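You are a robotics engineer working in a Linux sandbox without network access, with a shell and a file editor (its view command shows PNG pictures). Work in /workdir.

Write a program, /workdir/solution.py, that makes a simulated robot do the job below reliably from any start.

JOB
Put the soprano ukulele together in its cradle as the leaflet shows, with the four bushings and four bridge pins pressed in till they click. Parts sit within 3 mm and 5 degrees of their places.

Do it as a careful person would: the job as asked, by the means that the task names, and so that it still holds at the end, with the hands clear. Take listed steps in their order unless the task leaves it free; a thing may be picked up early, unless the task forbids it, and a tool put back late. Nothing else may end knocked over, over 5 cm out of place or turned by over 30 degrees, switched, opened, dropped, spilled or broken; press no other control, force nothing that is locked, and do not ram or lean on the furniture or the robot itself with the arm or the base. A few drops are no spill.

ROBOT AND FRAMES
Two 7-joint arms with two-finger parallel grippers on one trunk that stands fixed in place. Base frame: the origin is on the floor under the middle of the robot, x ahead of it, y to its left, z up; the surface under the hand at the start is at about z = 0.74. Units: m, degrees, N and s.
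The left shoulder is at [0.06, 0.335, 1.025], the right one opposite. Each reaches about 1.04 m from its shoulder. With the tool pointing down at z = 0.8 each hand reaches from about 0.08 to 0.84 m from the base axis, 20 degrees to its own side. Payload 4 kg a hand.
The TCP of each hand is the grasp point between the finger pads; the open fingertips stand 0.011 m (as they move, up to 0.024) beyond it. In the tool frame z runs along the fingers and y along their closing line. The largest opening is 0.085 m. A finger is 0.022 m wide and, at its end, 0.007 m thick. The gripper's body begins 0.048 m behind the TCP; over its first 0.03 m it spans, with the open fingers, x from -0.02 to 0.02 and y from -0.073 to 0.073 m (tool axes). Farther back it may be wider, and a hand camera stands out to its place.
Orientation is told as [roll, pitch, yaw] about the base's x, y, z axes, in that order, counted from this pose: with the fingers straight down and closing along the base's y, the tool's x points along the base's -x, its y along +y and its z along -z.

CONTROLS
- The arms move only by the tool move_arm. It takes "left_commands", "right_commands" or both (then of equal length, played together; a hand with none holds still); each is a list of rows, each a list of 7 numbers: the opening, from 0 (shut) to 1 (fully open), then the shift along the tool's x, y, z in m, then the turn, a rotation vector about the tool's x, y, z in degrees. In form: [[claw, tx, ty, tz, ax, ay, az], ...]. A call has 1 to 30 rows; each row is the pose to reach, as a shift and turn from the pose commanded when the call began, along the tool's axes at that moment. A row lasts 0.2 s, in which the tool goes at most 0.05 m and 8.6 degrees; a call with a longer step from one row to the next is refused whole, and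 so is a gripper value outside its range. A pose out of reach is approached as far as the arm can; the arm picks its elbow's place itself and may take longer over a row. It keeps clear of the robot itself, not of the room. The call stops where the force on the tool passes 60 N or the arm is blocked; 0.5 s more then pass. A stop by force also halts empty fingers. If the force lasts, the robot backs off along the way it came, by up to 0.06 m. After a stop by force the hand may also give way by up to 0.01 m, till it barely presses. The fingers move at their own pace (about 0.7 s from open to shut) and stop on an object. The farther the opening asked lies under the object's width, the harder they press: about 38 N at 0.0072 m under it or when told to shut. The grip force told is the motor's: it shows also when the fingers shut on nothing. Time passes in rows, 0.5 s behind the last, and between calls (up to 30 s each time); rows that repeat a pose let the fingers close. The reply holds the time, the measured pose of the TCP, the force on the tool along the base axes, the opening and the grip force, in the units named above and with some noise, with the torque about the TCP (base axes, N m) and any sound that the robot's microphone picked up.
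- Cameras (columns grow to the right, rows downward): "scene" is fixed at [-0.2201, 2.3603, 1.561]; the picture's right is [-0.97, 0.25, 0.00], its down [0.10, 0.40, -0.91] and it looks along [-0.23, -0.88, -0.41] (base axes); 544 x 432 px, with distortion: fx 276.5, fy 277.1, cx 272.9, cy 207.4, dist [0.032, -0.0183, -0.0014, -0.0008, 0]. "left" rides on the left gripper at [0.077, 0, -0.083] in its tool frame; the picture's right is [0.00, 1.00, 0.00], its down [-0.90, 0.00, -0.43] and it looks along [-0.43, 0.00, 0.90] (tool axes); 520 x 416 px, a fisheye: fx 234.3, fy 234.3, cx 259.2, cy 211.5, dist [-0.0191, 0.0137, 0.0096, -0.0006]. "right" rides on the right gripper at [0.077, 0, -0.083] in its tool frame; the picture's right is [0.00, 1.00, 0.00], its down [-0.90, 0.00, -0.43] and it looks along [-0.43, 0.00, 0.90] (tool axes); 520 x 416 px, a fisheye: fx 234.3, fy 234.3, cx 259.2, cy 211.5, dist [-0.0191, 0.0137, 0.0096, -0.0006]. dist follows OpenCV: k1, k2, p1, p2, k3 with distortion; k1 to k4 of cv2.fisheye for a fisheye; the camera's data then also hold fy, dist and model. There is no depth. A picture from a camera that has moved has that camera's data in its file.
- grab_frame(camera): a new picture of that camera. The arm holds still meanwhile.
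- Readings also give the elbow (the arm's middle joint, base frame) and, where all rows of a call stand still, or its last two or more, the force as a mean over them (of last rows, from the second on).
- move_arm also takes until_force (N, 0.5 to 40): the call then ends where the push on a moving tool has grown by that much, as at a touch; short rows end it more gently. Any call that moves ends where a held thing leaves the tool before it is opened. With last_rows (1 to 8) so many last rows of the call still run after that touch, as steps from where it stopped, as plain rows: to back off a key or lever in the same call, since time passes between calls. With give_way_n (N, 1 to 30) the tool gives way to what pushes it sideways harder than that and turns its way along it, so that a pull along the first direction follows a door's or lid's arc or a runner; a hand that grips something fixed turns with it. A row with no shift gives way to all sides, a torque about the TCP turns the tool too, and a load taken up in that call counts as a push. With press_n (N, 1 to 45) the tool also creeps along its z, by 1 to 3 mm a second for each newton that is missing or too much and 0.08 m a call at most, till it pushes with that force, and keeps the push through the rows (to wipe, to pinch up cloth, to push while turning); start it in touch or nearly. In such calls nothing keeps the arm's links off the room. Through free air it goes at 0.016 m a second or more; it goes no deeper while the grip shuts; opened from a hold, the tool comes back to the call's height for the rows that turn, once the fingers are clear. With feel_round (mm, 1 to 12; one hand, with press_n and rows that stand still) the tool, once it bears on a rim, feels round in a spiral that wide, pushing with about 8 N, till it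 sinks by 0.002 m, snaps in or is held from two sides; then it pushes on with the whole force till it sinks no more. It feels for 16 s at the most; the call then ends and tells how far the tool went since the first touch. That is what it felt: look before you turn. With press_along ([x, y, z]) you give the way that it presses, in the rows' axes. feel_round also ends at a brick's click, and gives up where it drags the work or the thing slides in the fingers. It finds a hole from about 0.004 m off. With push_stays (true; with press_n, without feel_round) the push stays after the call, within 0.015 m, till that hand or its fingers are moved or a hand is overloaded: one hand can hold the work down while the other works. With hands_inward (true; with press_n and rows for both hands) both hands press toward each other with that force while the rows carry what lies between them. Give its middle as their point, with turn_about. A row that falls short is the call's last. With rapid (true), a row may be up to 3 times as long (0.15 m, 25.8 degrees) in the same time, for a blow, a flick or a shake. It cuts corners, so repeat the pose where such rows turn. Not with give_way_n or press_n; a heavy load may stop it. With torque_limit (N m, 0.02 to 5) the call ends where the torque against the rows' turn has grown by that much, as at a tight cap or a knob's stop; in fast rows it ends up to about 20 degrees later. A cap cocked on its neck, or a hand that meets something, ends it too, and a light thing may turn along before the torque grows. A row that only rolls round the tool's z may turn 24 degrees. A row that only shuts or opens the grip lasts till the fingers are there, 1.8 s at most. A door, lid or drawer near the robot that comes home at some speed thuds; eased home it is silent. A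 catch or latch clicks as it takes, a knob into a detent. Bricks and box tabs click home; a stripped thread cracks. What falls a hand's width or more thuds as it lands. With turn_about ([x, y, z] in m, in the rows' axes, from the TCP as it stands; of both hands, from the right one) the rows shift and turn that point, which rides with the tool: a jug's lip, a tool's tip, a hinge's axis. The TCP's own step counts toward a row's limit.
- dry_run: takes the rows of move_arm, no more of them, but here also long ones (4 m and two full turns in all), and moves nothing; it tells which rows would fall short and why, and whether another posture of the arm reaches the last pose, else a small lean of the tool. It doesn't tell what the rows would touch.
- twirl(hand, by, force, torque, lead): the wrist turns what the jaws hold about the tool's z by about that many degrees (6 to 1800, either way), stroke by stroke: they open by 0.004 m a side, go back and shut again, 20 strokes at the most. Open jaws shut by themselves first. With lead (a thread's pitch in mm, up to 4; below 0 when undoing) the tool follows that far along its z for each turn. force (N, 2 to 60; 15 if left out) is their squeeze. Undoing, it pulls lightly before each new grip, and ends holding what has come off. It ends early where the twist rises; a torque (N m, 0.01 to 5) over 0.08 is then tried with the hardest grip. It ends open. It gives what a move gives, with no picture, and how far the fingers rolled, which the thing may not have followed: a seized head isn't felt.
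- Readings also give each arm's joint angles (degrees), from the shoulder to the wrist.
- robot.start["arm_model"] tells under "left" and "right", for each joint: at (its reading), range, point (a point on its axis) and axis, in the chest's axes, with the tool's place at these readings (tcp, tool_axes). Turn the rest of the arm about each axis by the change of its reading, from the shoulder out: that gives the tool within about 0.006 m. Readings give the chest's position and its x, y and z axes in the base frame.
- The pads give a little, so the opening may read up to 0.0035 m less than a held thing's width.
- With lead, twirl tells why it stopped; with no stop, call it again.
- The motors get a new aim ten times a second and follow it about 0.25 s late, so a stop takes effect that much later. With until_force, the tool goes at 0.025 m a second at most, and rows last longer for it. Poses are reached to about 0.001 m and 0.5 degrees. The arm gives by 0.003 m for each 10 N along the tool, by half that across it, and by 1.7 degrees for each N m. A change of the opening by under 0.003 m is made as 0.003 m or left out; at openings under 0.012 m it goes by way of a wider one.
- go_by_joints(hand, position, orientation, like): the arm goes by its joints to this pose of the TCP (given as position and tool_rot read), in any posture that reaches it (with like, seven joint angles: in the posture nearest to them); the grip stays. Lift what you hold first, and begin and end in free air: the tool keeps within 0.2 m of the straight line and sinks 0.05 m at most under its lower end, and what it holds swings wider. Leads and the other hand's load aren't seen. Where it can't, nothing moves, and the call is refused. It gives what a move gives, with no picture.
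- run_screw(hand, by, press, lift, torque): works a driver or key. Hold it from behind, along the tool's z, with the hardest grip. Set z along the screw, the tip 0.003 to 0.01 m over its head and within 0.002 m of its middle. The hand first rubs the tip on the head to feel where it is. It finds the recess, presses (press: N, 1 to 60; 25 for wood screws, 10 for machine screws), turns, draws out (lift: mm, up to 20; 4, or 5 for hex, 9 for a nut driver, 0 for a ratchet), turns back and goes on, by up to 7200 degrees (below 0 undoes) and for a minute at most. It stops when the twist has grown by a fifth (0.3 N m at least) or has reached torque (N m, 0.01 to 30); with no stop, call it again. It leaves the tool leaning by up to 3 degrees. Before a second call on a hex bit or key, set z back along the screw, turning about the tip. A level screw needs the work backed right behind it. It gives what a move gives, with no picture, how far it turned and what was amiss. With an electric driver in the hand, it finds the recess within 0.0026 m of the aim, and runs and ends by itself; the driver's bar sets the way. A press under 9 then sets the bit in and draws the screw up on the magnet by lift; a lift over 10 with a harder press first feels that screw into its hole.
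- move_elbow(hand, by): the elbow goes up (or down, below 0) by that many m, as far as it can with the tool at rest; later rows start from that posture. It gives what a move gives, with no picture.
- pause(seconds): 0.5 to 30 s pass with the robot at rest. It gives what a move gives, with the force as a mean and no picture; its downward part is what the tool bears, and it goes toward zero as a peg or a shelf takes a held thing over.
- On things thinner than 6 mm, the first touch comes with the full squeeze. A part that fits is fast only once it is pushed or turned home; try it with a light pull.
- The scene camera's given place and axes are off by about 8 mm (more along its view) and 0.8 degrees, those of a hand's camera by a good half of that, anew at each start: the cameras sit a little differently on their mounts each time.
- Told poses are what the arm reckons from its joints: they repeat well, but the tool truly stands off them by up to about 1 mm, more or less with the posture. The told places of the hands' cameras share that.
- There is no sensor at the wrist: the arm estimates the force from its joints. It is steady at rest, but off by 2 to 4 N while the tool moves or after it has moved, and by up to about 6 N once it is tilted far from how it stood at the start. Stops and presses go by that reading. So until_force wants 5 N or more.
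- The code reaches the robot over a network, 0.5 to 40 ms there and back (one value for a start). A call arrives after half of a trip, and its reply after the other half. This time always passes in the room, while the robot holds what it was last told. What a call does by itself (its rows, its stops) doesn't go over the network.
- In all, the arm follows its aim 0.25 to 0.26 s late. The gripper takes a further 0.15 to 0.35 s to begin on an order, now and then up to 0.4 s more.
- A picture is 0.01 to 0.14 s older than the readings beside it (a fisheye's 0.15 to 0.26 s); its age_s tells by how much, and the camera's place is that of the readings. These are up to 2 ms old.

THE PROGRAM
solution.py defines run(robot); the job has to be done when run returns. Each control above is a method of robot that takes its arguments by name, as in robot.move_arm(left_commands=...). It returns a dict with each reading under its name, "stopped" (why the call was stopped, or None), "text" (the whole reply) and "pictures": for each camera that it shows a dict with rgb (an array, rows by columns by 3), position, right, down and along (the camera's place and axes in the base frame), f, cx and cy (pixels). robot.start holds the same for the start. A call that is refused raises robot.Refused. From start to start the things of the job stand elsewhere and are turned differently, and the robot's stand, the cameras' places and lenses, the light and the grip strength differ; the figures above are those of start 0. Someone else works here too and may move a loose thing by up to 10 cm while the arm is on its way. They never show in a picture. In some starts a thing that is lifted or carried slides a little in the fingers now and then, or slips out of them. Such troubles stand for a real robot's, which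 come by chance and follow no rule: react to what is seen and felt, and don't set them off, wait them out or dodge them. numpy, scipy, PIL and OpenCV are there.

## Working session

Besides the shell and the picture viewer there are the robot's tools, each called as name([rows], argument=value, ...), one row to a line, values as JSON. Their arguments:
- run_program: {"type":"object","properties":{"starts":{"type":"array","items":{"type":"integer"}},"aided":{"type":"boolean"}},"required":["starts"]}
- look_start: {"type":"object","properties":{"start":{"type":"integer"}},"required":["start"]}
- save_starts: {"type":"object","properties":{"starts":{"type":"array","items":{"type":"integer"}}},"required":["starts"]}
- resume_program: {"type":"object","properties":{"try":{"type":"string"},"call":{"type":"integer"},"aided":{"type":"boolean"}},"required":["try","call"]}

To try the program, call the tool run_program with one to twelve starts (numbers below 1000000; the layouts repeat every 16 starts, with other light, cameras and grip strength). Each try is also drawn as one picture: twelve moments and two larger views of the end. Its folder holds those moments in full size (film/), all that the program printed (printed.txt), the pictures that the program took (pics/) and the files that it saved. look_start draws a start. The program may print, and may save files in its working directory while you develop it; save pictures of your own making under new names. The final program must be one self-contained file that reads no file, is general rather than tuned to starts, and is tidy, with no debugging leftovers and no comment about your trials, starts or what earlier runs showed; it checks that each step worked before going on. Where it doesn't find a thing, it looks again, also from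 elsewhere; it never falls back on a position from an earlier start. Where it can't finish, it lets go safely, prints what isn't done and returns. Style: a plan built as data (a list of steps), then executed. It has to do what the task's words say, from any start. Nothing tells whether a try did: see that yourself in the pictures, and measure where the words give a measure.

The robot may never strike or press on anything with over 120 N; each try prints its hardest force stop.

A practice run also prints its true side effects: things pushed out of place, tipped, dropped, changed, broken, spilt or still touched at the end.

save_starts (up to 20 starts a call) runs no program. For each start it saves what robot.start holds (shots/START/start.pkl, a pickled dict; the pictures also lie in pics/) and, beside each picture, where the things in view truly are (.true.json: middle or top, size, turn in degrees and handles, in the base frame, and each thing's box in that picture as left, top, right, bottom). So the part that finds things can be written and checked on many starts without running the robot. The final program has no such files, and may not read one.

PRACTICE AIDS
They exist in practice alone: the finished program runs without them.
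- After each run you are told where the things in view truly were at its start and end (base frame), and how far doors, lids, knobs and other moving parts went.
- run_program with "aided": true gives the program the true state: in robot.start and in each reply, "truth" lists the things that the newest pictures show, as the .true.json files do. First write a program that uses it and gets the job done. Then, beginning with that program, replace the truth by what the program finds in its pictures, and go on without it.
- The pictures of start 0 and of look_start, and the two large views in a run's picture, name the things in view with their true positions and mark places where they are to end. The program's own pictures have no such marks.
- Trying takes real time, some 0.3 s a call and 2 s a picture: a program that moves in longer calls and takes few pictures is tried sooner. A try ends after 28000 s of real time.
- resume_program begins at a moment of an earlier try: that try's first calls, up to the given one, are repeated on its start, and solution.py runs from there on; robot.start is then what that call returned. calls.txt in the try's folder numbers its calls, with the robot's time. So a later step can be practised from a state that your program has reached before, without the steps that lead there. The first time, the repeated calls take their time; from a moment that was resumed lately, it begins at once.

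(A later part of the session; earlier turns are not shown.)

```bash
cd /workdir && cat src/20_vision.py src/30_shapes.py
```

```text
# ---------------------------------------------------------------- pictures and edge fitting

# Mixes of red, green and blue in which one material stands out from its surroundings.
GREY = (0.33, 0.34, 0.33)
RED = (1.0, 0.0, 0.0)
GREEN = (0.0, 1.0, 0.0)
BONE = (0.0, 0.0, 1.0)
WOOD = (0.85, -1.0, 0.0)
ROSEWOOD = (1.7, -2.2, 0.0)
BRASS = (-0.15, 1.0, -1.0)

# Kinds of edge: the mix rises or falls outward, or is a thin bright or dark line.
RISE, FALL, BRIGHT_LINE, DARK_LINE = 1, -1, 2, -2

Edges = namedtuple("Edges", "points along outward mix kind")


@dataclass(eq=False)
class Solid:
    """A convex solid, and the kind of edge that it makes against its background, if it makes any."""
    corners: np.ndarray
    mix: tuple = None
    kind: int = FALL


def fingertip(gap):
    """How far the fingertips stand beyond the TCP at an opening."""
    return np.sqrt(57.5 ** 2 - (gap / 2 - 5.5) ** 2) - 33.15


def hand_blocks(gap):
    """Boxes, in the tool's frame, round the parts of the hand that its camera sees: (low, high)."""
    tip, half = fingertip(gap), gap / 2
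    blocks = [((-22, -78, -200), (22, 78, -54))]
    for near, inner, outer, back in ((10, half + 0.3, half + 9, 0), (9, half + 8, half + 15, 5),
                                     (14, half, 78, 44), (20, min(half, 28), 78, 56)):
        blocks += [((-12, inner, -200), (near, outer, tip - back)), ((-12, -outer, -200), (near, -inner, tip - back))]
    return np.array(blocks)


class View:
    """A picture from a hand's fisheye camera, with the place it was taken from."""

    def __init__(self, picture, hand):
        self.hand, self.gap = hand, hand.gap
        self.rgb = np.asarray(picture["rgb"], np.float32)
        axes = np.array([picture["right"], picture["down"], picture["along"]], float).T
        self.told = pose(np.array(picture["position"]) * 1000, Rotation.from_matrix(axes).as_matrix())
        self.focal = np.array([picture["f"], picture.get("fy", picture["f"])])
        self.centre = np.array([picture["cx"], picture["cy"]])
        self.bend = np.r_[np.array(picture["dist"])[3::-1], 1]
        self.mixes = {}
        self.hidden = np.zeros(self.rgb.shape[:2], np.uint8)

    @property
    def tool(self):
        return self.told @ inv(self.hand.told_mount)

    @property
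    def camera(self):
        return self.tool @ self.hand.mount

    def lens(self, points):
        """Pixels of points given in the camera's frame."""
        radius = norm(points[..., :2]) + 1e-9
        angle = np.arctan2(radius, points[..., 2])
        bent = angle * np.polyval(self.bend, angle ** 2)
        return points[..., :2] * (bent / radius)[..., None] * self.focal + self.centre

    def pixels(self, points):
        return self.lens(apply(inv(self.camera), points))

    def rays(self, px):
        """The directions, in the room, in which some pixels look."""
        flat = (np.asarray(px, float) - self.centre) / self.focal
        angle = bent = norm(flat)[..., None]
        for _ in range(6):
            angle = bent / np.polyval(self.bend, angle ** 2)
        return np.concatenate([unit(flat) * np.sin(angle), np.cos(angle)], -1) @ self.camera[:3, :3].T

    def sees(self, points, rim=6):
        """Which points, in the camera's frame, lie in the picture and not behind the hand."""
        px = self.lens(points)
        height, width = self.rgb.shape[:2]
        seen = (points[..., 2] > 0) & (norm(px - self.centre) < width / 2 - rim)
        seen &= (px[..., 1] > rim) & (px[..., 1] < height - rim)
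        slopes = 1 / np.float32(np.moveaxis(points @ self.hand.mount[:3, :3].T + 1e-9, -1, 0))
        for block in np.float32(hand_blocks(self.gap) - self.hand.mount[:3, 3]):
            spans = [(low * slope, high * slope) for low, high, slope in zip(*block, slopes)]
            enter = reduce(np.maximum, (np.minimum(*span) for span in spans))
            leave = reduce(np.minimum, (np.maximum(*span) for span in spans))
            seen &= (enter > leave) | (enter > 1)
        cells = np.clip(np.rint(px), 0, (width - 1, height - 1)).astype(int)
        return seen & (self.hidden[cells[..., 1], cells[..., 0]] == 0)

    def behind(self, solids):
        """The same picture, less what some convex solids hide; each is given by its corners."""
        view = copy.copy(self)
        view.hidden = self.hidden.copy()
        for corners in solids:
            ring = silhouette(corners, perspective(corners, self.camera[:3, 3]))
            border = np.linspace(ring, np.roll(ring, -1, 0), 8, axis=1).reshape(-1, 3)
            outline = [np.int32(self.pixels(border) * 16)]
            cv2.fillPoly(view.hidden, outline, 1, shift=4)
            cv2.polylines(view.hidden, outline, True, 1, 2, shift=4)
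        return view

    def riding(self):
        """The same picture, with the tool's frame for the room."""
        view = copy.copy(self)
        view.told = self.hand.told_mount
        return view

    def sample(self, mix, px):
        if mix not in self.mixes:
            mixed = (self.rgb * self.hand.balance) @ np.array(mix)
            self.mixes[mix] = cv2.GaussianBlur(mixed, (0, 0), 0.6)
        return ndimage.map_coordinates(self.mixes[mix], [px[..., 1], px[..., 0]], order=1, mode="nearest")

    def colours(self, points):
        """The colours at a grid of points of the room, and which of them are in sight."""
        local = apply(inv(self.camera), points)
        px = self.lens(local).astype(np.float32)
        colours = cv2.remap(self.rgb, px[..., 0], px[..., 1], cv2.INTER_LINEAR)
        return colours * self.hand.balance, self.sees(local)


@dataclass
class Shape:
    """What a thing looks like: convex solids give its outline, marks lie on its upper side."""
    solids: list = field(default_factory=list)
    marks: list = field(default_factory=list)
    spacing: float = 2.0

    @cached_property
    def corners(self):
        return np.vstack([solid.corners for solid in self.solids] or [mark.points for mark in self.marks])

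    @cached_property
    def middle(self):
        return (self.corners.min(0) + self.corners.max(0)) / 2

    @cached_property
    def bulk(self):
        """A grid of points that fills the boxes round its solids."""
        grids = [np.meshgrid(*(np.linspace(low, high, int((high - low) / 6) + 2)
                               for low, high in zip(solid.corners.min(0), solid.corners.max(0))))
                 for solid in self.solids]
        return np.vstack([np.stack(grid, -1).reshape(-1, 3) for grid in grids])

    def solids_at(self, place):
        return [apply(place, solid.corners) for solid in self.solids]

    def edges(self, eye):
        """The edges that show from a point given in the shape's frame."""
        return (self.marks if eye[2] > 0 else []) + self.outline(eye)

    def outline(self, eye):
        if not any(solid.mix for solid in self.solids):
            return []
        flat = perspective(self.corners, eye)
        rings = [silhouette(solid.corners, flat) for solid in self.solids]
        outlines, found = [flat(ring) for ring in rings], []
        for solid, ring in zip(self.solids, rings):
            if solid.mix is None:
                continue
            sides = np.roll(ring, -1, 0) - ring
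            ends = np.cumsum(norm(sides))
            spots = np.arange(self.spacing / 2, ends[-1], self.spacing)
            side = np.searchsorted(ends, spots)
            along = unit(sides[side])
            points = ring[side] + sides[side] - along * (ends[side] - spots)[:, None]
            outward = unit(np.cross(along, points - eye))
            outward *= np.sign(((points - solid.corners.mean(0)) * outward).sum(1))[:, None]
            free = angle_sine(along, points - eye) > 0.35
            beside = flat(points + 0.6 * outward)
            for other, outline in zip(rings, outlines):
                if other is not ring and (outline.max(0) > beside.min(0)).all() and (outline.min(0) < beside.max(0)).all():
                    free &= ~inside_convex(outline, beside)
            found.append(Edges(points[free], along[free], outward[free], solid.mix, solid.kind))
        return merged(found)


def perspective(corners, eye):
    """A function that flattens points as an eye sees them when it looks toward some corners."""
    ahead = unit(unit(corners - eye).mean(0))
    across = np.linalg.svd(ahead[None])[2][1:]
    return lambda points: (points - eye) @ across.T / np.maximum((points - eye) @ ahead, 1)[:, None]


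def silhouette(corners, flat):
    return corners[cv2.convexHull(np.float32(flat(corners) * 1000), returnPoints=False)[:, 0]]


def merged(marks):
    """The same edges, those of one mix and kind joined."""
    kinds = dict.fromkeys((m.mix, m.kind) for m in marks)
    return [Edges(*(np.vstack([m[k] for m in marks if (m.mix, m.kind) == key]) for k in range(3)), *key)
            for key in kinds]


def angle_sine(a, b):
    return norm(np.cross(unit(a), unit(b)))


def hull(points):
    """The outline of some points, seen from above."""
    return cv2.convexHull(np.float32(points[:, :2]).copy())[:, 0].astype(float)


def inside_convex(ring, points):
    sides, to = np.roll(ring, -1, 0) - ring, points[..., None, :] - ring
    turns = sides[:, 0] * to[..., 1] - sides[:, 1] * to[..., 0]
    return (turns > 0).all(-1) | (turns < 0).all(-1)


def match_edges(view, shape, place, reach):
    """Pairs the visible edge points of a shape with the picture's edges within reach (pixels).

    place is the shape's pose in the camera's frame. Returns the points, the pixels found for
    them, the directions searched and weights, which are zero where there is no edge.
    """
    found = [(np.zeros((0, 3)), np.zeros((0, 2)), np.zeros((0, 2)), np.zeros(0))]
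    steps = np.arange(-reach - 2, reach + 2.01, 0.5)
    for edges in shape.edges(inv(place)[:3, 3]):
        seen = view.sees(apply(place, edges.points + 0.8 * edges.outward))
        if not seen.any():
            continue
        points = edges.points[seen]
        px, further, outside = (view.lens(apply(place, points + 0.1 * d))
                                for d in (0, edges.along[seen], edges.outward[seen]))
        tangent = unit(further - px)
        normal = tangent[:, ::-1] * (-1, 1)
        normal *= np.sign((normal * (outside - px)).sum(1))[:, None]
        line = px[:, None] + steps[:, None] * normal[:, None]
        profile = np.mean([view.sample(edges.mix, line + k * tangent[:, None]) for k in (-1, 0, 1)], 0)
        if abs(edges.kind) == 1:
            answer = (profile[:, 5:-1] - profile[:, 1:-5]) * edges.kind / 2
        else:
            answer = (2 * profile[:, 3:-3] - profile[:, 6:] - profile[:, :-6]) * edges.kind / 4
        before, middle, after = answer[:, :-2], answer[:, 1:-1], answer[:, 2:]
        merit = np.where((middle >= before) & (middle > after), middle, 0)
        merit = merit * np.exp(-0.5 * (steps[4:-4] / (0.8 * reach)) ** 2)
        best = np.arange(len(points)), merit.argmax(1)
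        a, b, c = before[best], middle[best], after[best]
        offset = steps[4:-4][best[1]] + 0.25 * np.clip((a - c) / np.minimum(a - 2 * b + c, -1e-6), -2, 2)
        weight = np.where(merit[best] > 1.2, np.minimum(b / 6, 1), 0)
        found.append((points, px + offset[:, None] * normal, normal, weight))
    return [np.concatenate(column) for column in zip(*found)]


def refine(sights, spread, reaches):
    """Finds the parameters, near zero, that lay shapes onto the edges in their pictures.

    sights are (view, shape, place), place giving the shape's pose in the camera's frame for some
    parameters; spread says how far each parameter is expected from zero. Returns the parameters
    and, for each sight, how many edge points were in view and how many of them fit.
    """
    spread = np.maximum(np.array(spread, float), 1e-4)
    x, loose = np.zeros(len(spread)), np.flatnonzero(spread > 1e-3)

    def misfits(x):
        return [((view.lens(apply(place(x), points)) - px) * normal).sum(1)
                for (view, _, place), (points, px, normal, _) in zip(sights, matches)]

    for reach in reaches:
        matches = [match_edges(view, shape, place(x), reach) for view, shape, place in sights]
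        strength = np.concatenate([m[3] for m in matches])
        misfit = np.concatenate(misfits(x))
        slopes = np.zeros((len(misfit), len(x)))
        for k in loose:
            slopes[:, k] = (np.concatenate(misfits(x + 0.01 * np.eye(len(x))[k])) - misfit) / 0.01
        step = np.zeros(len(x))
        for width in (0.8, 0.5, 0.3, 0.25, 0.25):
            weight = 3 * strength / (1 + ((misfit + slopes @ step) / (width * reach)) ** 2) ** 2
            step = -np.linalg.solve(slopes.T @ (weight[:, None] * slopes) + np.diag(spread ** -2),
                                    slopes.T @ (weight * misfit) + x / spread ** 2)
        x = x + step
    return x, [(len(r), float((m[3] * (abs(r) < 0.8)).sum())) for r, m in zip(misfits(x), matches)]


Fit = namedtuple("Fit", "pose score scores")
NEAR, WIDE = (3, 2, 2), (8, 6, 4, 3, 2, 2)


def fit(views, shape, guess, spread, reaches=WIDE, axes=None):
    """The pose of a shape near a guess, and the share of its edges that the pictures confirm.

    spread holds the doubt in the guess: shifts along some axes, then turns about them. Unless
    given, these are the room's axes through the shape's middle.
    """
    if axes is None:
        axes = pose(apply(guess, shape.middle))
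    local = inv(axes) @ guess
    sights = [(view, shape, lambda x, eye=inv(view.camera) @ axes: eye @ nudge(x) @ local) for view in views]
    x, counts = refine(sights, spread, reaches)
    seen, fitting = np.array(counts).T
    return Fit(axes @ nudge(x) @ local, fitting.sum() / max(seen.sum(), 16), fitting / np.maximum(seen, 16))


def best_fit(views, shape, guess, starts, *settings):
    """The best of the fits that begin at some shifts from a guess."""
    fits = [fit(views, shape, guess @ start, *settings) for start in starts]
    best = max(fits, key=lambda found: found.score)
    return fits[0] if fits[0].score > best.score - 0.02 else fit(views, shape, best.pose, *settings)


# ---------------------------------------------------------------- the kit's shapes
# Every part has its own frame: x across the strings, y toward the tail, z up, origin on its top.

def line(a, b, count, mix, kind, trim=1.5):
    """Edge points from a to b in a level plane; outward is to the right of the way."""
    a, b = np.array(a, float), np.array(b, float)
    along = unit(b - a)
    points = np.linspace(a + trim * along, b - trim * along, count)
    return Edges(points, np.tile(along, (count, 1)), np.tile(np.cross(along, Z), (count, 1)), mix, kind)


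def circle(x, y, radius, count, mix, kind, z=0.0):
    a = np.arange(count) * 2 * np.pi / count
    outward = np.c_[np.cos(a), np.sin(a), 0 * a]
    return Edges(radius * outward + (x, y, z), np.cross(Z, outward), outward, mix, kind)


def rectangle(x, y0, y1, mix, kind, count):
    return [line((-x, y0, 0), (x, y0, 0), count, mix, kind), line((x, y1, 0), (-x, y1, 0), count, mix, kind),
            line((x, y0, 0), (x, y1, 0), 3, mix, kind, 0.9), line((-x, y1, 0), (-x, y0, 0), 3, mix, kind, 0.9)]


def mirrored(points):
    points = np.array(points, float)
    return np.vstack([points, points * (-1, 1, 1)])


def prism(half_outline, top, bottom):
    return mirrored([(x, y, z) for x, y in half_outline for z in (top, bottom)])


def rounded(sections):
    """A solid with a flat top through half ellipses, each given as (y, half width, depth)."""
    return mirrored([(width * np.cos(a), y, -depth * np.sin(a))
                     for y, width, depth in sections for a in np.radians(range(0, 91, 15))])


def lathed(profile, x=0.0, y=0.0):
    a = np.arange(24) * np.pi / 12
    return np.vstack([np.c_[x + r * np.cos(a), y + r * np.sin(a), z + 0 * a] for r, z in profile])


def tumbled(shape, degrees, marks=()):
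    """A shape's solids turned about its x, with the origin in the middle of their new top."""
    corners = apply(turn(X, degrees), shape.corners)
    T = shift(0, -(corners[:, 1].min() + corners[:, 1].max()) / 2, -corners[:, 2].max()) @ turn(X, degrees)
    return Shape([replace(solid, corners=apply(T, solid.corners)) for solid in shape.solids], merged(marks), shape.spacing)


def finger_shape(gap):
    """The outline of the open fingertips, in the tool's frame turned over."""
    marks, tip = [], fingertip(gap)
    for side in (-1, 1):
        inner, outer = side * gap / 2, side * (gap / 2 + 8.3)
        for a, b, outward, count in (((-8, inner, tip), (5, inner, tip), Z, 8),
                                     ((-11, inner, tip - 3), (-11, inner, tip - 19), -side * Y, 8),
                                     ((8.3, inner + 2 * side, tip), (8.3, outer - 2 * side, tip), Z, 3)):
            points = np.linspace(a, b, count)
            marks.append(Edges(apply(DOWN, points), apply(DOWN, np.tile(unit(points[1] - points[0]), (count, 1))),
                               apply(DOWN, np.tile(outward, (count, 1))), RED, RISE))
    return Shape(marks=merged(marks))


STRINGS = (-19.5, -6.5, 6.5, 19.5)
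POSTS = [(x, y) for y in (-207.75, -242.8) for x in (16.15, -16.15)]

BODY_OUTLINE = [(0, -72.4), (20, -71.5), (40, -66), (53, -56), (59, -44), (61, -30), (58.6, -15), (53.6, 0),
                (50, 20), (52, 30), (59.6, 45), (69.4, 60), (77.4, 75), (83.4, 90), (84.5, 105), (82, 120),
                (74.6, 135), (65, 145), (52, 153), (34, 158), (0, 161)]
ROSETTE = [circle(0, 0, 21.75, 40, GREY, RISE), circle(0, 0, 24.9, 50, GREY, DARK_LINE),
           circle(0, 0, 32.5, 60, GREY, DARK_LINE)]
MORTISE = [line((10.85, -58.85, 0), (-10.85, -58.85, 0), 10, GREY, RISE, 2),
           line((7.2, -72, 0), (10.85, -58.85, 0), 6, GREY, RISE, 2),
           line((-10.85, -58.85, 0), (-7.2, -72, 0), 6, GREY, RISE, 2)]
BODY_HOLES = [circle(x, 112, 2.03, 12, GREY, RISE) for x in STRINGS]
BODY = Shape(marks=merged(ROSETTE + MORTISE + BODY_HOLES))

NECK_SOLIDS = [
    Solid(rounded([(0, 21.05, 17), (-171.8, 17.3, 13.5)]), WOOD),
    Solid(mirrored([(6.4, 0, 0), (10.6, 13.95, 0), (3.7, 0, -39), (7.6, 12.5, -39)]), WOOD),
    Solid(rounded([(0, 21.05, 39), (-10, 20.8, 39), (-38, 20.2, 17)])),
    Solid(prism([(17.3, -171), (17.3, -184)], 0, -14)),
    Solid(prism([(17.3, -183), (25.75, -194.5), (28.6, -262.5), (13, -268.35), (0, -270.6)], -3.15, -13), WOOD),
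]
NECK_KEYS = [Solid(prism([(47.5, y - 8), (47.5, y + 8)], -16, -24)) for _, y in POSTS[::2]]
NECK_DOWELS = [Solid(lathed([(1.8, 0), (1.8, 4.6), (1.1, 5.6)], 0, y)) for y in (-26.0, -92.8)]
NECK_POSTS = [Solid(lathed([(2.45, -3), (2.45, 11.6)], x, y)) for x, y in POSTS]
NECK = Shape(NECK_SOLIDS + NECK_KEYS + NECK_DOWELS + NECK_POSTS, spacing=3.0)
HEAD = Shape(NECK_SOLIDS[3:] + NECK_KEYS + NECK_POSTS,
             merged([circle(x, y, 2.45, 20, WOOD, RISE, 11.6) for x, y in POSTS]), 2.5)

FRETS = [345 * (1 - 2 ** (-k / 12)) for k in range(1, 16)]
FRETBOARD = Shape([Solid(prism([(17.25, 0), (21.9, 211)], 0, -5), ROSEWOOD)],
                  merged([line((-14, y, 0.5), (14, y, 0.5), 6, GREY, BRIGHT_LINE) for y in FRETS]
                         + [circle(0, y, 2.1, 12, GREY, RISE) for y in (78.85, 145.6)]), 4.0)

BRIDGE = Shape([Solid(prism([(35.9, -12.85), (35.9, 12.85)], 0, -8), GREEN, RISE)],
               merged([circle(x, 5, 2.2, 10, RED, RISE) for x in STRINGS]
                      + [circle(x, 0, 2.0, 10, RED, RISE) for x in (-31, 31)]
                      + rectangle(27.5, -8.8, -5.1, RED, RISE, 14)))


def bone_block(length, width, height):
    """A white block, of which the top is much brighter than the sides."""
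    return Shape([Solid(prism([(length / 2, -width / 2), (length / 2, width / 2)], 0, -height))],
                 merged(rectangle(length / 2, -width / 2, width / 2, BONE, FALL, int(length / 2))))


def held_bone_block(length, width, height):
    """The same between the fingers, where its ends show against what it is held over."""
    x, y = length / 2, width / 2
    return Shape(bone_block(length, width, height).solids,
                 merged([line((x, -y, -height), (x, y, -height), 9, BONE, FALL, 0.9),
                         line((-x, y, 0), (-x, -y, 0), 9, BONE, FALL, 0.9)]))


BUSHING = Shape([Solid(lathed([(5.75, 0), (5.75, -6)]), BRASS), Solid(lathed([(6.65, -5.3), (6.65, -6.9)]), BRASS)],
                [circle(0, 0, 3.05, 14, BRASS, RISE)], 1.0)

# A pin's origin is the middle of its ball; it points down.
PIN_LENGTH = 21.2
PIN_BALL = lathed([(3.45 * np.cos(a), 3.7 * np.sin(a)) for a in np.radians(range(-75, 91, 15))])
PIN_HEAD = Shape([Solid(PIN_BALL, BONE), Solid(lathed([(2.9, -3.9), (2.9, -4.9)]), BONE)], spacing=0.8)
PIN = Shape(PIN_HEAD.solids + [Solid(lathed([(1.85, -3), (1.55, -18.2), (0.9, -PIN_LENGTH)]), BONE)], spacing=0.8)
# In the fingers' shade its ball is darker than the body's top, and its point paler than the bridge.
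HELD_PIN = Shape([Solid(PIN_BALL, RED, RISE), Solid(lathed([(3.45, 0), (3.45, -5)])),
                  Solid(lathed([(2.0, -3), (1.7, -19.4), (1.4, -20.8), (0.7, -21.6)]), GREY)], spacing=0.5)
```

```bash
cd /workdir && ls runs | tail -30 && cat dev/pecks.py && python3 dev/pecks.py 036 pin 2>&1 | cut -c1-220 | head -60
```

```text
026_start1
027_start0
028_start1
029_start0
029_start1
029_start2
029_start3
030_start2
031_start2
032_start10
032_start11
032_start4
032_start5
032_start6
032_start7
032_start8
032_start9
033_start6
034_start4
035_start4
036_start0
036_start12
036_start13
036_start14
036_start15
036_start5
036_start8
036_start9
037_start15
038_start15
import sys,glob,re
from collections import defaultdict
D=defaultdict(list)
for pat in sys.argv[1].split(','):
  for f in sorted(glob.glob('/workdir/runs/%s*/notes.txt'%pat)):
    step=None; cur=[]
    for l in list(open(f))+['0 0 ==== step 99 x real']:
        if '==== step' in l:
            if cur: D[step].append(f.split('/')[-2].replace('_start','s')+' '+' '.join(cur))
            step=re.sub(r'\d','',l.split('step')[1].split('real')[0]).replace('fit','').replace('the','').strip(); cur=[]
        elif ' lowered ' in l:
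            w=l.split('lowered')[1].split('[')[0].split(); cur.append('(%s)%.1f'%(','.join('%g'%round(float(a),1) for a in w[:-1]),float(w[-1])))
        elif 'PRINT' in l: cur.append('!'+l.split(':')[-1].strip()[:14].replace(' ','_'))
for k,v in D.items():
    if len(sys.argv)>2 and k not in sys.argv[2].split(','): continue
    print('==',k)
    easy=[x for x in v if len(x.split())==2]
    print('  first try:',len(easy),' '.join(x.split(')')[-1] for x in easy))
    for x in v:
        if x not in easy: print('  ',x[:330])
== pin
  first try: 22 8.3 7.7 7.8 10.8 11.3 7.1 11.4 7.3 8.1 7.1 9.0 7.0 8.5 7.0 7.7 7.5 7.4 7.6 6.7 8.3 9.3 9.5
   036s12 (0,0,0)16.9 (0,0.9,0)7.8
   036s13 (0,0,0)14.8 (0,0.9,0)9.6
   036s13 (0,0,0)15.8 (0,0.9,0)7.2
   036s13 (0,0,0)15.6 (0,0.9,0)11.9
   036s14 (0,0,0)18.1 (0,0.9,0)13.7 !it_is_not_in_i !it_is_not_wher (0,0,0)9.0
   036s14 (0,0,0)19.7 (0,0.9,0)17.5 (-0,-0.9,0)18.3 (-0.8,0.5,0)17.4 (0.8,-0.5,0)17.7 (-0.8,-0.5,0)17.8 (0.8,0.5,0)17.8 (0,0,0)20.4 (1.3,0,0)20.4 (-1.3,0,0)20.3 (0.7,1.1,0)18.0 (-0.7,-1.1,0)18.7 (-0.7,1.1,0)17.8 (0.7,-1.
   036s15 !something_is_i (0,0,0)7.3
   036s8 (0,0,0)17.1 (0,0.9,0)17.0 (-0,-0.9,0)16.9 (-0.8,0.5,0)11.4
   036s9 (0,0,0)15.7 (0,0.9,0)9.5
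   036s9 (0,0,0)15.5 (0,0.9,0)6.9
```

```bash
cd /workdir && awk '/==== step 16/,0' runs/038*/notes.txt | cut -c1-200 | head -150
```

```text
 834 1316.7 ==== step 16 fit pin 1 real 584
 837 1322.2 examine pin [-0.02  0.06  0.02 -0.02 -0.14 -0.02] [0.91] #88
 837 1322.2 BELIEF pin [-54. 223. -52.] yaw 60 sure 0.61 truth ((-53, 222, -52), (173, 83)) #88
 841 1328.9 floor -0.03 [ 1.6 -0.3  5.3]
 843 1331.5 grip 7.30 -0.75
 853 1344.8 examine pin [-0.02 -0.05 -0.02  0.   -0.1  -0.01] [0.93] #89
 853 1344.8 BELIEF pin [-142.  171.  -66.] yaw 43 sure 0.62 truth ((-141, 170, -65), (-71, 83)) #89
 857 1351.8 floor 0.94 [-0.3  0.   3.6]
 859 1354.2 grip 7.30 -0.40
 861 1357.3 PRINT The pin: DROPPED.
 861 1357.3 TROUBLE [ -53.38  197.48   67.93 -144.16  107.79    0.  ]
 869 1371.1 SEARCH ['pin [-109.  207.  -63.] yaw -8 sure 0.47'] truth {(-25, 320, -65): (214, 83), (-130, 218, -65): (-62, 83), (-108, 206, -65): (260, 90), (73, 217, -52): (63, 83)} #91 real 6
 872 1378.3 examine pin [-0.01  0.    0.    0.01 -0.08 -0.01] [0.96] #92
 872 1378.3 BELIEF pin [ 73. 217. -52.] yaw -50 sure 0.66 truth ((73, 217, -52), (63, 83)) #92
 876 1385.3 floor 0.57 [-2.6  0.   5.7]
 878 1387.5 grip 6.70 -0.70
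 880 1391.3    > heard: thud
 880 1391.3 PRINT The pin: DROPPED.
 880 1391.3 TROUBLE [ -21.81  211.35   82.73  133.33 -120.84    0.34]
 888 1405.4 SEARCH ['pin [-12. 236. -51.] yaw -83 sure 0.56'] truth {(-25, 320, -65): (214, 83), (-130, 218, -65): (-62, 83), (-108, 206, -65): (260, 90), (-12, 235, -52): (14, 84)} #94 real 7
 891 1414.0 examine pin [-0.02 -0.1  -0.03 -0.02 -0.08 -0.01] [0.94] #95
 891 1414.0 BELIEF pin [-26. 322. -66.] yaw -33 sure 0.58 truth ((-25, 320, -65), (214, 83)) #95
 895 1420.6 floor 1.66 [-0.5  0.3  6.5]
 897 1427.2 grip 6.70 -0.87
 904 1437.1 hold pin [ 1.47 -0.07  0.   -0.03 -2.93 -0.62] [0.54 0.64] #97
 910 1442.7 hold pin [ 1.47 -0.06  0.   -0.04 -2.89 -0.9 ] [0.54 0.63 0.44] #98
 910 1442.7 base bridge [-0.76  0.2  -0.52  0.01  0.01  0.21] [0.76 0.82 0.93] #98
 914 1447.4 poised [-0.36  0.35 -0.23 -0.44 -0.   -0.34] 1003.00
 915 1449.1 lowered 0 0.80 0 12.95 [-1.8  2.  -5.1] [12.92  0.08 -0.93  0.18  0.09  0.14]
 924 1459.8 base bridge [ 0.17  0.15  0.45  0.   -0.    0.16] [0.85 0.73] #100
 927 1465.3 touch -2.01 0.00 [-0.3 -1.8 -0.5]
 928 1469.8 pushed 26 -4.11 0.00 [-5.   0.9 21.7] 18.30 False
 930 1475.1 pushed 33 -4.11 0.00 [-5.   0.9 23.4] 18.60 False
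 932 1480.1 pushed 40 -4.21 0.00 [-2.9 -0.3 22.8] 19.20 False
 934 1482.2 PRINT The pin: it does not click.
 934 1482.2 TROUBLE [  18.31  113.24   58.83 -127.92  126.51   -1.66]
 939 1491.8 examine pin [ 2.55  3.69 -0.11 -0.02  0.02 -0.17] [0.28] #101
 939 1491.8 BELIEF pin [ 17. 115.  17.] yaw 6 sure 0.58 truth ((5, 43, 3), (144, 90)) #101
 939 1491.8 PRINT The pin: it is not where it was seen.
 939 1491.8 TROUBLE [ 14.21 141.99  29.32  78.98 -71.48  70.16]
 948 1509.7 SEARCH ['pin [247. 156. -65.] yaw 179 sure 0.35'] truth {(5, 43, 3): (144, 90), (-11, 235, -52): (14, 84), (-130, 218, -65): (-62, 83), (-108, 206, -65): (260, 90)} #103 real 10
 952 1526.9 examine pin [ 0.01 -0.03 -0.01  0.02  0.03  0.  ] [0.91] #104
 952 1526.9 BELIEF pin [-131.  218.  -65.] yaw -175 sure 0.63 truth ((-130, 218, -65), (-62, 83)) #104
 956 1534.0 floor 1.18 [ 2.4  0.2 -1.2]
 958 1536.2 grip 7.30 -0.50
 965 1550.3 hold pin [-0.14 -0.09 -0.01 -0.03 -3.27 -0.59] [0.63 0.72] #106
 971 1555.9 hold pin [-0.14 -0.08 -0.01 -0.02 -3.1  -0.54] [0.62 0.72 0.47] #107
 971 1555.9 base bridge [-0.28 -0.11 -0.55  0.01  0.01  0.04] [0.78 0.8  0.94] #107
 975 1560.6 poised [-0.04  0.36  0.09 -0.33  0.22  0.09] 1005.00
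 976 1562.5 lowered 0 0.80 0 11.25 [-1.7  2.9 -3.4] [11.26 -0.01 -0.32  0.27 -0.08  0.07]
 985 1573.2 base bridge [ 0.42  0.26  0.39 -0.01  0.02 -0.41] [0.83 0.71] #109
 988 1578.2 touch 11.76 0.00 [ 2.2  0.8 -0.1]
 989 1584.8    > heard: snap
 989 1584.8 pushed 26 -1.54 0.00 [ 2.6 -0.6 21.3] 21.10 True
 991 1586.8 ==== step 17 fit pin 2 real 745
 994 1592.5 examine pin [0.01 0.06 0.02 0.   0.08 0.01] [0.91] #110
 994 1592.5 BELIEF pin [ 3. 44.  4.] yaw 55 sure 0.64 truth ((5, 43, 3), (144, 90)) #110
 998 1599.7 floor -0.06 [-1.   0.   2.9]
1000 1601.9 grip 7.30 -0.70
1007 1612.2 hold pin [ 0.45 -0.06 -0.01 -0.02 -8.88 -0.39] [0.59 0.7 ] #112
1013 1618.0 hold pin [ 0.46 -0.07 -0.01 -0.01 -8.79 -0.26] [0.6  0.71 0.45] #113
1013 1618.0 base bridge [-0.66  0.22 -0.31  0.02 -0.    0.13] [0.75 0.79 0.98] #113
1017 1622.4 poised [-0.1  -0.37 -0.27  0.25 -0.3  -0.01] 991.00
1018 1624.3 lowered 0 0.80 0 11.80 [-2.8  2.4 -3. ] [11.78 -0.58  0.56  0.25 -0.    0.04]
1027 1635.5 base bridge [ 0.57 -0.13  0.29 -0.    0.01 -0.07] [0.8  0.67] #115
1030 1640.6 touch 11.85 0.00 [1.4 0.4 1. ]
1031 1646.4 pushed 26 6.55 0.00 [ 0.7 -1.7  2.1] 19.50 False
1033 1653.0 pushed 33 6.05 0.00 [-0.2  0.   2.4] 21.20 False
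1035 1660.0    > heard: snap
1035 1660.0 pushed 40 -1.35 0.00 [-3.7  1.  27.8] 19.00 True
1037 1662.0 ==== step 18 fit pin 3 real 806
1040 1669.2 examine pin [-0.01  0.06  0.01 -0.    0.02  0.01] [0.92] #116
1040 1669.2 BELIEF pin [-109.  207.  -64.] yaw -10 sure 0.67 truth ((-108, 206, -65), (260, 90)) #116
1044 1676.0 floor -0.20 [-0.8 -0.2  7.8]
1046 1678.9 grip 24.80 -0.64
1056 1694.2 examine pin [-0.01  0.08  0.04  0.03 -0.03 -0.  ] [0.92] #117
1056 1694.2 BELIEF pin [-132.  209.  -64.] yaw -10 sure 0.65 truth ((-132, 209, -65), (260, 90)) #117
1060 1701.1 floor -0.49 [-0.5 -0.7  5.9]
1062 1703.6 grip 7.30 -0.40
1069 1713.2 hold pin [ 0.27 -0.05 -0.01  0.01 -8.18  0.17] [0.6  0.54] #119
1075 1718.8 hold pin [ 0.27 -0.04 -0.    0.01 -8.03  0.13] [0.6  0.53 0.44] #120
1075 1718.8 base bridge [ 0.2  -0.04 -0.52  0.02  0.01 -0.21] [0.77 0.76 0.92] #120
1079 1723.2 poised [ 0.46  0.04 -0.55  0.02  0.03  0.14] 1010.00
1080 1725.2 lowered 0 0.80 0 12.05 [-1.8  4.7 -3.8] [12.04  0.13  0.36  0.03 -0.06 -0.3 ]
1081 1726.3 again 8.15 [-2.1  4.1 -5.2] [ 8.14  0.34  0.47  0.13 -0.21 -0.38]
1090 1737.0 base bridge [ 0.86  0.08  0.34  0.01  0.02 -0.12] [0.77 0.69] #122
1093 1742.4 touch 6.21 0.00 [ 1.9  0.8 -0.6]
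1094 1748.2    > heard: snap
1094 1748.2 pushed 26 -0.09 0.00 [0.6 0.7 1.4] 19.10 True
1096 1750.2 ==== step 19 fit pin 4 real 868
1096 1750.2 BELIEF pin [-12. 236. -51.] yaw -83 sure 0.56 truth ((-11, 235, -52), (14, 84)) #122
1096 1750.2 PRINT The pin: there is no room for the fingers beside it.
1096 1750.2 TROUBLE [  -7.69  114.78   61.93  127.2  -127.36    0.44]
1104 1765.6 SEARCH ['pin [-12. 236. -50.] yaw -84 sure 0.62'] truth {(7, 114, 4): (80, 0), (20, 114, 4): (171, 0), (-6, 114, 4): (-72, 0), (-11, 235, -52): (14, 84)} #124 real 7
1104 1765.6 BELIEF pin [247. 156. -65.] yaw 179 sure 0.35 truth ((20, 114, 4), (171, 0)) #124
1104 1765.6 PRINT The pin: there is no room for the fingers beside it.
1104 1765.6 TROUBLE [  27.65  261.04   70.17   -0.02 -179.78   -0.31]
1112 1783.7 SEARCH [] truth {(7, 114, 4): (80, 0), (20, 114, 4): (171, 0), (-6, 114, 4): (-72, 0), (-11, 235, -52): (14, 84)} #126 real 9
1112 1783.7 BELIEF pin [-12. 236. -50.] yaw -84 sure 0.62 truth ((-11, 235, -52), (14, 84)) #126
1112 1783.7 PRINT The pin: there is no room for the fingers beside it.
1112 1783.7 TROUBLE [103.01 189.72  70.12   0.01 179.73   0.2 ]
1120 1803.5 SEARCH [] truth {(7, 114, 4): (80, 0), (20, 114, 4): (171, 0), (-6, 114, 4): (-72, 0), (-11, 235, -52): (14, 84)} #128 real 7
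1136 1832.9 examine pin [-0.87  0.14 -1.17  0.    0.52  0.06] [0.36] #133
1136 1832.9 BELIEF pin [-25. 195. -43.] yaw -89 sure 0.44 truth ((-11, 235, -52), (14, 84)) #133
1136 1832.9 PRINT The pin: it is not where it was seen.
1136 1832.9 TROUBLE [ 19.67 196.36  13.63  -1.58 179.87   0.06]
1145 1850.6 SEARCH [] truth {(7, 114, 4): (80, 0), (20, 114, 4): (171, 0), (-6, 114, 4): (-72, 0), (-11, 235, -52): (14, 84)} #135 real 8
1158 1874.4 BELIEF pin [ 51. -64. -51.] yaw 169 sure 0.39 truth ((20, 114, 4), (171, 0)) #139
1158 1874.4 PRINT The pin: there is no room for the fingers beside it.
1158 1874.4 TROUBLE [ -40.02  110.14  109.67   -0.07 -179.71    0.47]
1166 1894.6 SEARCH ['pin [248.  90. -65.] yaw -1 sure 0.32'] truth {(7, 114, 4): (80, 0), (20, 114, 4): (171, 0), (-6, 114, 4): (-72, 0), (-11, 235, -52): (14, 84)} #141 real 8
1166 1894.6 BELIEF pin [248.  90. -65.] yaw -1 sure 0.32 truth ((20, 114, 4), (171, 0)) #141
1166 1894.6 PRINT The pin: there is no room for the fingers beside it.
1166 1894.6 TROUBLE [ 58.36 -25.85  70.2   -0.21 179.9   -0.18]
1174 1912.5 SEARCH ['pin [244.  45. -63.] yaw -180 sure 0.36'] truth {(7, 114, 4): (80, 0), (20, 114, 4): (171, 0), (-6, 114, 4): (-72, 0), (-11, 235, -52): (14, 84)} #143 real 8
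1174 1912.5 BELIEF pin [244.  45. -63.] yaw -180 sure 0.36 truth ((20, 114, 4), (171, 0)) #143
1174 1912.5 PRINT The pin: there is no room for the fingers beside it.
1174 1912.5 TROUBLE [  98.98  138.78   70.71    0.2  -179.96   -0.19]
1182 1930.9 SEARCH ['pin [245.   8. -63.] yaw 1 sure 0.31'] truth {(-11, 235, -52): (14, 84), (7, 114, 4): (80, 0), (20, 114, 4): (171, 0), (-6, 114, 4): (-72, 0)} #145 real 7
1182 1930.9 BELIEF pin [245.   8. -63.] yaw 1 sure 0.31 truth ((20, 114, 4), (171, 0)) #145
1182 1930.9 PRINT The pin: there is no room for the fingers beside it.
1182 1930.9 TROUBLE [ 92.27 103.78  70.2    0.18 179.9   -0.09]
1190 1949.3 SEARCH ['pin [247.  -7. -65.] yaw -1 sure 0.31'] truth {(7, 114, 4): (80, 0), (20, 114, 4): (171, 0), (-6, 114, 4): (-72, 0), (-11, 235, -52): (14, 84)} #147 real 7
1190 1949.3 BELIEF pin [247.  -7. -65.] yaw -1 sure 0.31 truth ((20, 114, 4), (171, 0)) #147
1190 1949.3 PRINT The pin: there is no room for the fingers beside it.
1190 1949.3 TROUBLE [ 89.91  75.91  70.27   0.45 179.77  -0.13]
1198 1967.2 SEARCH ['pin [247. 127. -65.] yaw -1 sure 0.33'] truth {(7, 114, 4): (80, 0), (20, 114, 4): (171, 0), (-6, 114, 4): (-72, 0), (-11, 235, -52): (14, 84)} #149 real 7
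1198 1967.2 BELIEF pin [247. 127. -65.] yaw -1 sure 0.33 truth ((20, 114, 4), (171, 0)) #149
1198 1967.2 PRINT The pin: there is no room for the fingers beside it.
1198 1967.2 TROUBLE [ 87.48  66.41  70.13  -0.18 179.87  -0.05]
1206 1984.8 SEARCH ['pin [ 26. -65. -52.] yaw 5 sure 0.43'] truth {(7, 114, 4): (80, 0), (20, 114, 4): (171, 0), (-6, 114, 4): (-72, 0), (-11, 235, -52): (14, 84)} #151 real 6
1206 1984.8 PRINT FAILED fit pin 4 it went wrong every time
```

```bash
cd /workdir && awk '$1>=1028 && $1<=1037' runs/038*/trace.txt | cut -c1-200; awk '$1>=985 && $1<=991' runs/038*/trace.txt | cut -c1-200; awk '$1>=912 && $1<=918' runs/038*/trace.txt | cut -c1-200; sed -n '1028,1036p' runs/038*/calls.txt | cut -c1-250
```

```text
1028 1637.1 move_ l rows 2 open 0.0  | pos [639.4 225.3 868.1] rot [-0.3  0.  90.8] gap 0.0 grip 20 F [ 2.   0.2 -1.4] elb 1308 j [  1  48 -18  69  15  65  69]
1029 1638.4 move_ l rows 4 open 0.0  | pos [639.4 225.4 868.3] rot [-0.3  0.  90.8] gap 0.0 grip 21 F [ 2.   0.1 -1.3] elb 1309 j [  1  48 -18  69  15  65  69]
1030 1640.6 move_ l rows 13 open 0.0 {'until_force': 6} | pos [639.9 225.  860.4] rot [ 0.   0.1 90.5] gap 0.0 grip 19 F [1.4 0.4 1. ] elb 1304 j [  1  49 -18  69  15  64  70]
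1031 1646.4 move_ l rows 30 open 0.0 {'until_force': 26} | pos [640.3 223.8 855.1] rot [-0.3  0.2 90.4] gap 0.0 grip 20 F [ 0.7 -1.7  2.1] elb 1303 j [  1  49 -18  70  15  63  70]
1032 1647.3 move_ l rows 2 open 0.0  | pos [640.3 224.  855.1] rot [-0.3  0.2 90.4] gap 0.0 grip 19 F [ 1.2 -2.4  2.5] elb 1303 j [  1  49 -18  70  15  63  70]
1033 1653.0 move_ l rows 28 open 0.0 {'until_force': 33} | pos [642.4 225.5 854.6] rot [-0.3  0.1 90.3] gap 0.0 grip 21 F [-0.2  0.   2.4] elb 1301 j [  1  49 -18  69  15  64  70]
1034 1653.9 move_ l rows 2 open 0.0  | pos [641.9 226.7 854.6] rot [ 0.2 -0.3 90.4] gap 0.0 grip 21 F [ 0.3 -1.1  2.4] elb 1300 j [  2  49 -18  69  15  64  70]
1035 1660.0 move_ l rows 28 open 0.0 {'until_force': 40} | pos [642.7 226.  847.2] rot [-0.9  0.2 90.9] gap 0.0 grip 19 F [-3.7  1.  27.8] elb 1300 j [  1  49 -18  70  15  62  69]
1036 1660.9 move_ l rows 2 open 0.0  | pos [642.1 226.2 848.2] rot [-0.7  0.2 90.8] gap 0.0 grip 21 F [ 0.  -2.6  4.4] elb 1301 j [  1  49 -18  70  15  62  69]
1037 1662.0 move_ l rows 3 open 0.0  | pos [642.2 225.9 868. ] rot [-0.7  0.2 90.9] gap 0.0 grip 21 F [ 1.  -0.1 -2.3] elb 1308 j [  1  48 -18  69  15  64  69]
 986 1574.8 move_ l rows 2 open 0.0  | pos [652.1 225.8 868.5] rot [ 0.2  0.1 90.4] gap 0.0 grip 22 F [ 1.2 -0.1 -1.3] elb 1295 j [  0  50 -21  65  18  68  69]
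 987 1576.1 move_ l rows 4 open 0.0  | pos [652.1 224.8 868.4] rot [-0.4  0.1 90.4] gap 0.0 grip 21 F [ 0.6  0.3 -2.2] elb 1297 j [  0  50 -21  66  18  67  68]
 988 1578.2 move_ l rows 13 open 0.0 {'until_force': 6} | pos [652.8 225.2 860.4] rot [-0.3  0.1 90.4] gap 0.0 grip 21 F [ 2.2  0.8 -0.1] elb 1294 j [  0  51 -21  66  18  66  68]
 989 1584.8 move_ l rows 30 open 0.0 {'until_force': 26} | pos [656.1 222.6 847.1] rot [-0.8  0.2 90.5] gap 0.0 grip 21 F [ 2.6 -0.6 21.3] elb 1287 j [  0  52 -21  66  18  64  68]
 990 1585.7 move_ l rows 2 open 0.0  | pos [655.8 221.8 848.4] rot [-0.7  0.2 90.5] gap 0.0 grip 22 F [2.9 0.1 1.7] elb 1288 j [  0  52 -21  66  18  64  68]
 991 1586.8 move_ l rows 3 open 0.0  | pos [655.4 222.4 868.5] rot [-0.5  0.1 90.4] gap 0.0 grip 22 F [ 1.7 -1.5 -1.9] elb 1295 j [  0  50 -21  65  18  67  68]
 912 1445.5 move_ l rows 2 open 0.0  | pos [649.3 245.1 844.3] rot [-13.2  85.5  82.6] gap 6.7 grip 8 F [-1.7  3.4 -6.1] elb 1003 j [-46  94 -62  64 -16  68 118]
 913 1446.5 move_ l rows 2 open 0.0  | pos [650.2 245.1 844.4] rot [-13.2  85.5  82.6] gap 6.7 grip 8 F [-2.4  2.8 -6. ] elb 1003 j [-46  94 -62  64 -16  68 118]
 914 1447.4 move_ l rows 2 open 0.0  | pos [649.3 245.2 844.1] rot [-6.8 85.6 88.4] gap 6.7 grip 9 F [-2.   4.  -6.4] elb 1003 j [-45  94 -62  63 -16  68 118]
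 915 1449.1 move_ l rows 6 open 0.0 {'until_force': 6} | pos [649.4 244.9 839.1] rot [-13.8  85.6  82. ] gap 6.7 grip 9 F [-1.8  2.  -5.1] elb 999 j [-46  94 -62  64 -16  68 118]
 916 1450.4 move_ l rows 2 open 14.0  | pos [649.3 244.8 838.1] rot [-13.6  85.6  82.1] gap 14.5 grip 0 F [-2.8  2.3 -5. ] elb 998 j [-46  94 -62  64 -16  68 119]
 917 1451.5 move_ l rows 3 open 14.0  | pos [649.8 244.7 860.4] rot [-13.9  85.6  81.9] gap 14.5 grip 0 F [-1.6  2.9 -6.6] elb 1014 j [-46  92 -63  65 -16  67 117]
 918 1454.9 move_ l rows 14 open 14.0  | pos [650.2 244.8 885.5] rot [ 0.3  0.2 95.7] gap 14.5 grip 0 F [ 2.9 -0.4 -0.9] elb 1303 j [ -2  49 -22  65  17  70  65]
1028 1637.1 s move_arm
1029 1638.4 s move_arm
1030 1640.6 s move_arm
1031 1646.4 s move_arm
1032 1647.3 s move_arm
1033 1653.0 s move_arm
1034 1653.9 s move_arm
1035 1660.0 s move_arm
1036 1660.9 s move_arm
```

```bash
cd /workdir && for f in runs/036*/notes.txt; do echo $f; awk '/==== step 16/,/==== step 20/' $f | grep -E "lowered|again|touch|pushed" | awk '{ if ($3=="lowered") printf("L%s ", $7); else if ($3=="again") printf("A%s ", $4); else if ($3=="touch") printf("T%s ", $4); else printf("P%s:%s%s ", $4, $5, ($NF=="True"?"! |":"")); } END {print ""}'; done
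```

```text
runs/036_start0/notes.txt
L8.32 T5.68 P26:-0.22! | L7.66 T6.53 P26:5.53 P33:-0.87! | L7.84 T5.64 P26:-0.06! | L10.75 A8.25 T6.38 P26:0.28! | 
runs/036_start12/notes.txt
L11.30 A7.60 T5.92 P26:-0.38! | L16.94 L7.84 T4.90 P26:-0.20! | L7.14 T6.44 P26:-0.26! | L11.42 A7.62 T5.86 P26:-0.14! | 
runs/036_start13/notes.txt
L7.30 T6.00 P26:-1.00! | L14.85 L9.55 A7.75 T6.52 P26:5.52 P33:-1.48! | L15.84 L7.23 T5.87 P26:-0.23! | L15.62 L11.92 A10.22 T12.08 P26:6.08 P33:-0.82! | 
runs/036_start14/notes.txt
L8.06 T5.90 P26:-1.00! | L18.10 L13.70 A13.50 T-2.61 L9.00 T7.08 P26:-0.82! | L19.73 L17.53 L18.33 L17.43 L17.73 L17.83 L17.83 L20.43 L20.43 L20.33 L18.03 L18.73 L17.83 L18.43 L7.22 T6.96 P26:0.36! | L7.09 T6.87 P26:0.07! | 
runs/036_start15/notes.txt
L7.29 T6.00 P26:-0.70! | L9.04 T6.35 P26:-0.45! | L7.02 T6.58 P26:-0.12! | L8.50 T5.49 P26:-0.11! | 
runs/036_start5/notes.txt
L7.01 T6.72 P26:4.82 P33:-1.98! | L7.65 T6.36 P26:4.46 P33:-1.94! | L7.50 T6.93 P26:5.03 P33:-0.97! | L7.41 T6.68 P26:5.88 P33:-0.72! | 
runs/036_start8/notes.txt
L7.60 T5.60 P26:-0.90! | L6.74 T5.09 P26:-0.01! | L8.31 T5.28 P26:-0.02! | L17.14 L17.04 L16.94 L11.44 A7.64 T7.08 P26:0.78! | 
runs/036_start9/notes.txt
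L15.69 L9.49 A7.99 T5.19 P26:-0.51! | L9.35 A5.65 T6.62 P26:5.82 P33:-0.98! | L15.50 L6.90 T6.69 P26:0.29! | L9.47 A5.57 T5.23 P26:-0.27! | 
```

```bash
cd /workdir && awk '$1>=895 && $1<=912' runs/038*/trace.txt | cut -c1-130; for f in runs/03[26]*/notes.txt; do awk '/==== step 10/,/==== step 14/' $f | grep -E "lowered|again|touch|pushed" | awk '{ if ($3=="lowered") printf("L%.1f ", $7); else if ($3=="again") printf("A%.1f ", $4); else if ($3=="touch") printf("T%.1f ", $4); else printf("P%s:%.1f%s ", $4, $5, ($NF=="True"?"! |":"")); } END {print ""}'; done
```

```text
 895 1420.6 move_ l rows 4 open 13.0 {'until_force': 6} | pos [600.5 419.8 764.1] rot [ 0.   0.  56.9] gap 12.7 grip 0 F [-0.5  0.
 896 1421.5 move_ l rows 2 open 13.0  | pos [600.6 419.8 764.1] rot [ 0.  -0.1 56.5] gap 12.7 grip 0 F [-0.9 -0.7  6.6] elb 1266 j
 897 1427.2 move_ l rows 2 open 0.0  | pos [601.1 420.  763.9] rot [ 0.  -0.2 56.4] gap 6.7 grip 8 F [ 0.5 -2.   7.5] elb 1266 j [
 898 1428.6 move_ l rows 4 open 0.0 {'until_force': 12} | pos [600.3 419.7 771.2] rot [ 0.  -0.1 56.5] gap 6.7 grip 9 F [ 2.2 -1.1
 899 1430.7 move_ l rows 8 open 0.0  | pos [613.  321.9 891.7] rot [ 0.3  0.3 95.4] gap 6.7 grip 9 F [ 0.2  0.4 -0.7] elb 1330 j [
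 900 1432.0 move_ l rows 4 open 0.0  | pos [613.1 322.  891.6] rot [ 0.3  0.4 95.3] gap 6.7 grip 9 F [ 0.  -0.4 -0.7] elb 1330 j [
 901 1435.5 move_ l rows 15 open 0.0  | pos [613.8 321.8 866.5] rot [-2.1 82.4 93.3] gap 6.7 grip 9 F [-1.5  3.6 -6.9] elb 1041 j 
 903 1437.1 move_ l rows 5 open 0.0  | pos [673.  321.3 865.7] rot [-2.5 82.9 93. ] gap 6.7 grip 8 F [-1.3  3.3 -6.6] elb 1020 j [
 905 1438.6 move_ l rows 4 open 0.0  | pos [650.9 244.5 859.8] rot [-5.8 85.7 89.9] gap 6.7 grip 9 F [-1.3  4.3 -6.5] elb 1014 j [
 906 1439.9 move_ l rows 4 open 0.0 {'until_force': 8} | pos [651.1 243.6 852.4] rot [-6.3 85.6 88.9] gap 6.7 grip 8 F [-2.1  2.3 
 907 1440.9 move_ l rows 2 open 0.0  | pos [651.1 243.7 852.5] rot [-6.4 85.6 88.8] gap 6.7 grip 8 F [-2.2  2.5 -6.5] elb 1009 j [
 908 1441.8 move_ l rows 2 open 0.0  | pos [650.6 244.6 852.5] rot [-12.9  85.5  82.9] gap 6.7 grip 8 F [-3.3  4.7 -6.7] elb 1009 
 909 1442.7 move_ l rows 2 open 0.0  | pos [650.9 243.6 852.7] rot [-6.5 85.6 88.7] gap 6.7 grip 8 F [-2.3  2.5 -7.8] elb 1009 j [
 911 1444.6 move_ l rows 5 open 0.0  | pos [649.1 245.  844.1] rot [-12.9  85.5  82.8] gap 6.7 grip 8 F [-1.8  3.4 -6.3] elb 1003 
 912 1445.5 move_ l rows 2 open 0.0  | pos [649.3 245.1 844.3] rot [-13.2  85.5  82.6] gap 6.7 grip 8 F [-1.7  3.4 -6.1] elb 1003 
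L0.0 L0.0 L0.0 T2.0 P26:0.8! | L0.0 T1.8 P26:1.8 P33:0.6! | L0.0 L0.0 L0.0 T2.0 P26:0.8! | L0.0 T1.7 P26:0.7! | 
L0.0 T1.8 P26:0.4! | L0.0 T1.9 P26:0.6! | L0.0 T1.7 P26:0.4! | L0.0 T1.8 P26:1.7 P33:0.5! | 
L0.0 T1.0 P26:0.0! | L0.0 T1.5 P26:0.1! | L0.0 T1.5 P26:-0.0! | L0.0 T1.7 P26:1.7 P33:0.3! | 

L0.0 L0.0 L0.0 T1.6 P26:1.4 P33:-0.5! | L0.0 T1.9 P26:0.8! | L0.0 L0.0 L0.0 T1.7 P26:0.4! | L0.0 L0.0 L0.0 T1.4 P26:1.3 P33:0.2! | 
L0.0 T0.9 P26:-0.3! | L0.0 T0.7 P26:0.7 P33:-1.0! | L0.0 T1.1 P26:-0.2! | L0.0 T-0.3 P26:-0.3 P33:-0.7 P40:-0.8 
L0.0 T1.4 P26:1.1 P33:-0.5! | L0.0 T1.0 P26:-0.5! | L0.0 L0.0 L0.0 T1.2 P26:-0.3! | L0.0 T1.3 P26:1.3 P33:-0.2! | 
L0.0 T1.9 P26:1.0! | L0.0 T1.7 P26:1.6 P33:0.4! | L0.0 T2.0 P26:0.9! | L0.0 T1.7 P26:1.6 P33:0.8! | 
L1.6 T1.5 P26:0.0! | L2.1 T1.8 P26:0.4! | L2.2 T1.5 P26:0.6! | L1.9 T1.6 P26:0.6! | 
L1.8 T1.6 P26:1.4 P33:-0.2! | L1.5 T1.9 P26:0.8! | L2.1 T1.4 P26:0.4! | L1.7 T1.8 P26:0.6! | 
L1.9 T1.4 P26:0.5! | L14.5 L1.4 T1.4 P26:0.5! | L1.7 T1.8 P26:1.6 P33:0.0! | L2.3 T1.7 P26:1.6 P33:0.3! | 
L13.4 L1.1 T1.1 P26:-0.1! | L1.8 T1.5 P26:-0.2! | L2.0 T1.0 P26:0.0! | L1.2 T1.6 P26:0.2! | 
L1.1 T0.7 P26:-0.6! | L1.8 T1.3 P26:1.2 P33:-0.5! | L1.1 T0.3 P26:-1.7! | L1.3 T1.0 P26:-0.2! | 
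L1.6 T0.9 P26:-0.3! | L1.8 T1.3 P26:1.3 P33:-0.6! | L2.0 T0.8 P26:-0.4! | L15.7 L15.5 L1.9 T1.1 P26:0.1! | 
L1.5 T1.0 P26:0.7 P33:-0.8! | L1.6 T1.0 P26:0.9 P33:-0.6! | L2.2 T0.8 P26:-0.3! | L1.8 T1.2 P26:0.2! | 
L2.0 T1.4 P26:0.3! | L1.9 T1.7 P26:0.7! | L1.7 T1.8 P26:0.3! | L2.2 T2.0 P26:0.9! | 
```

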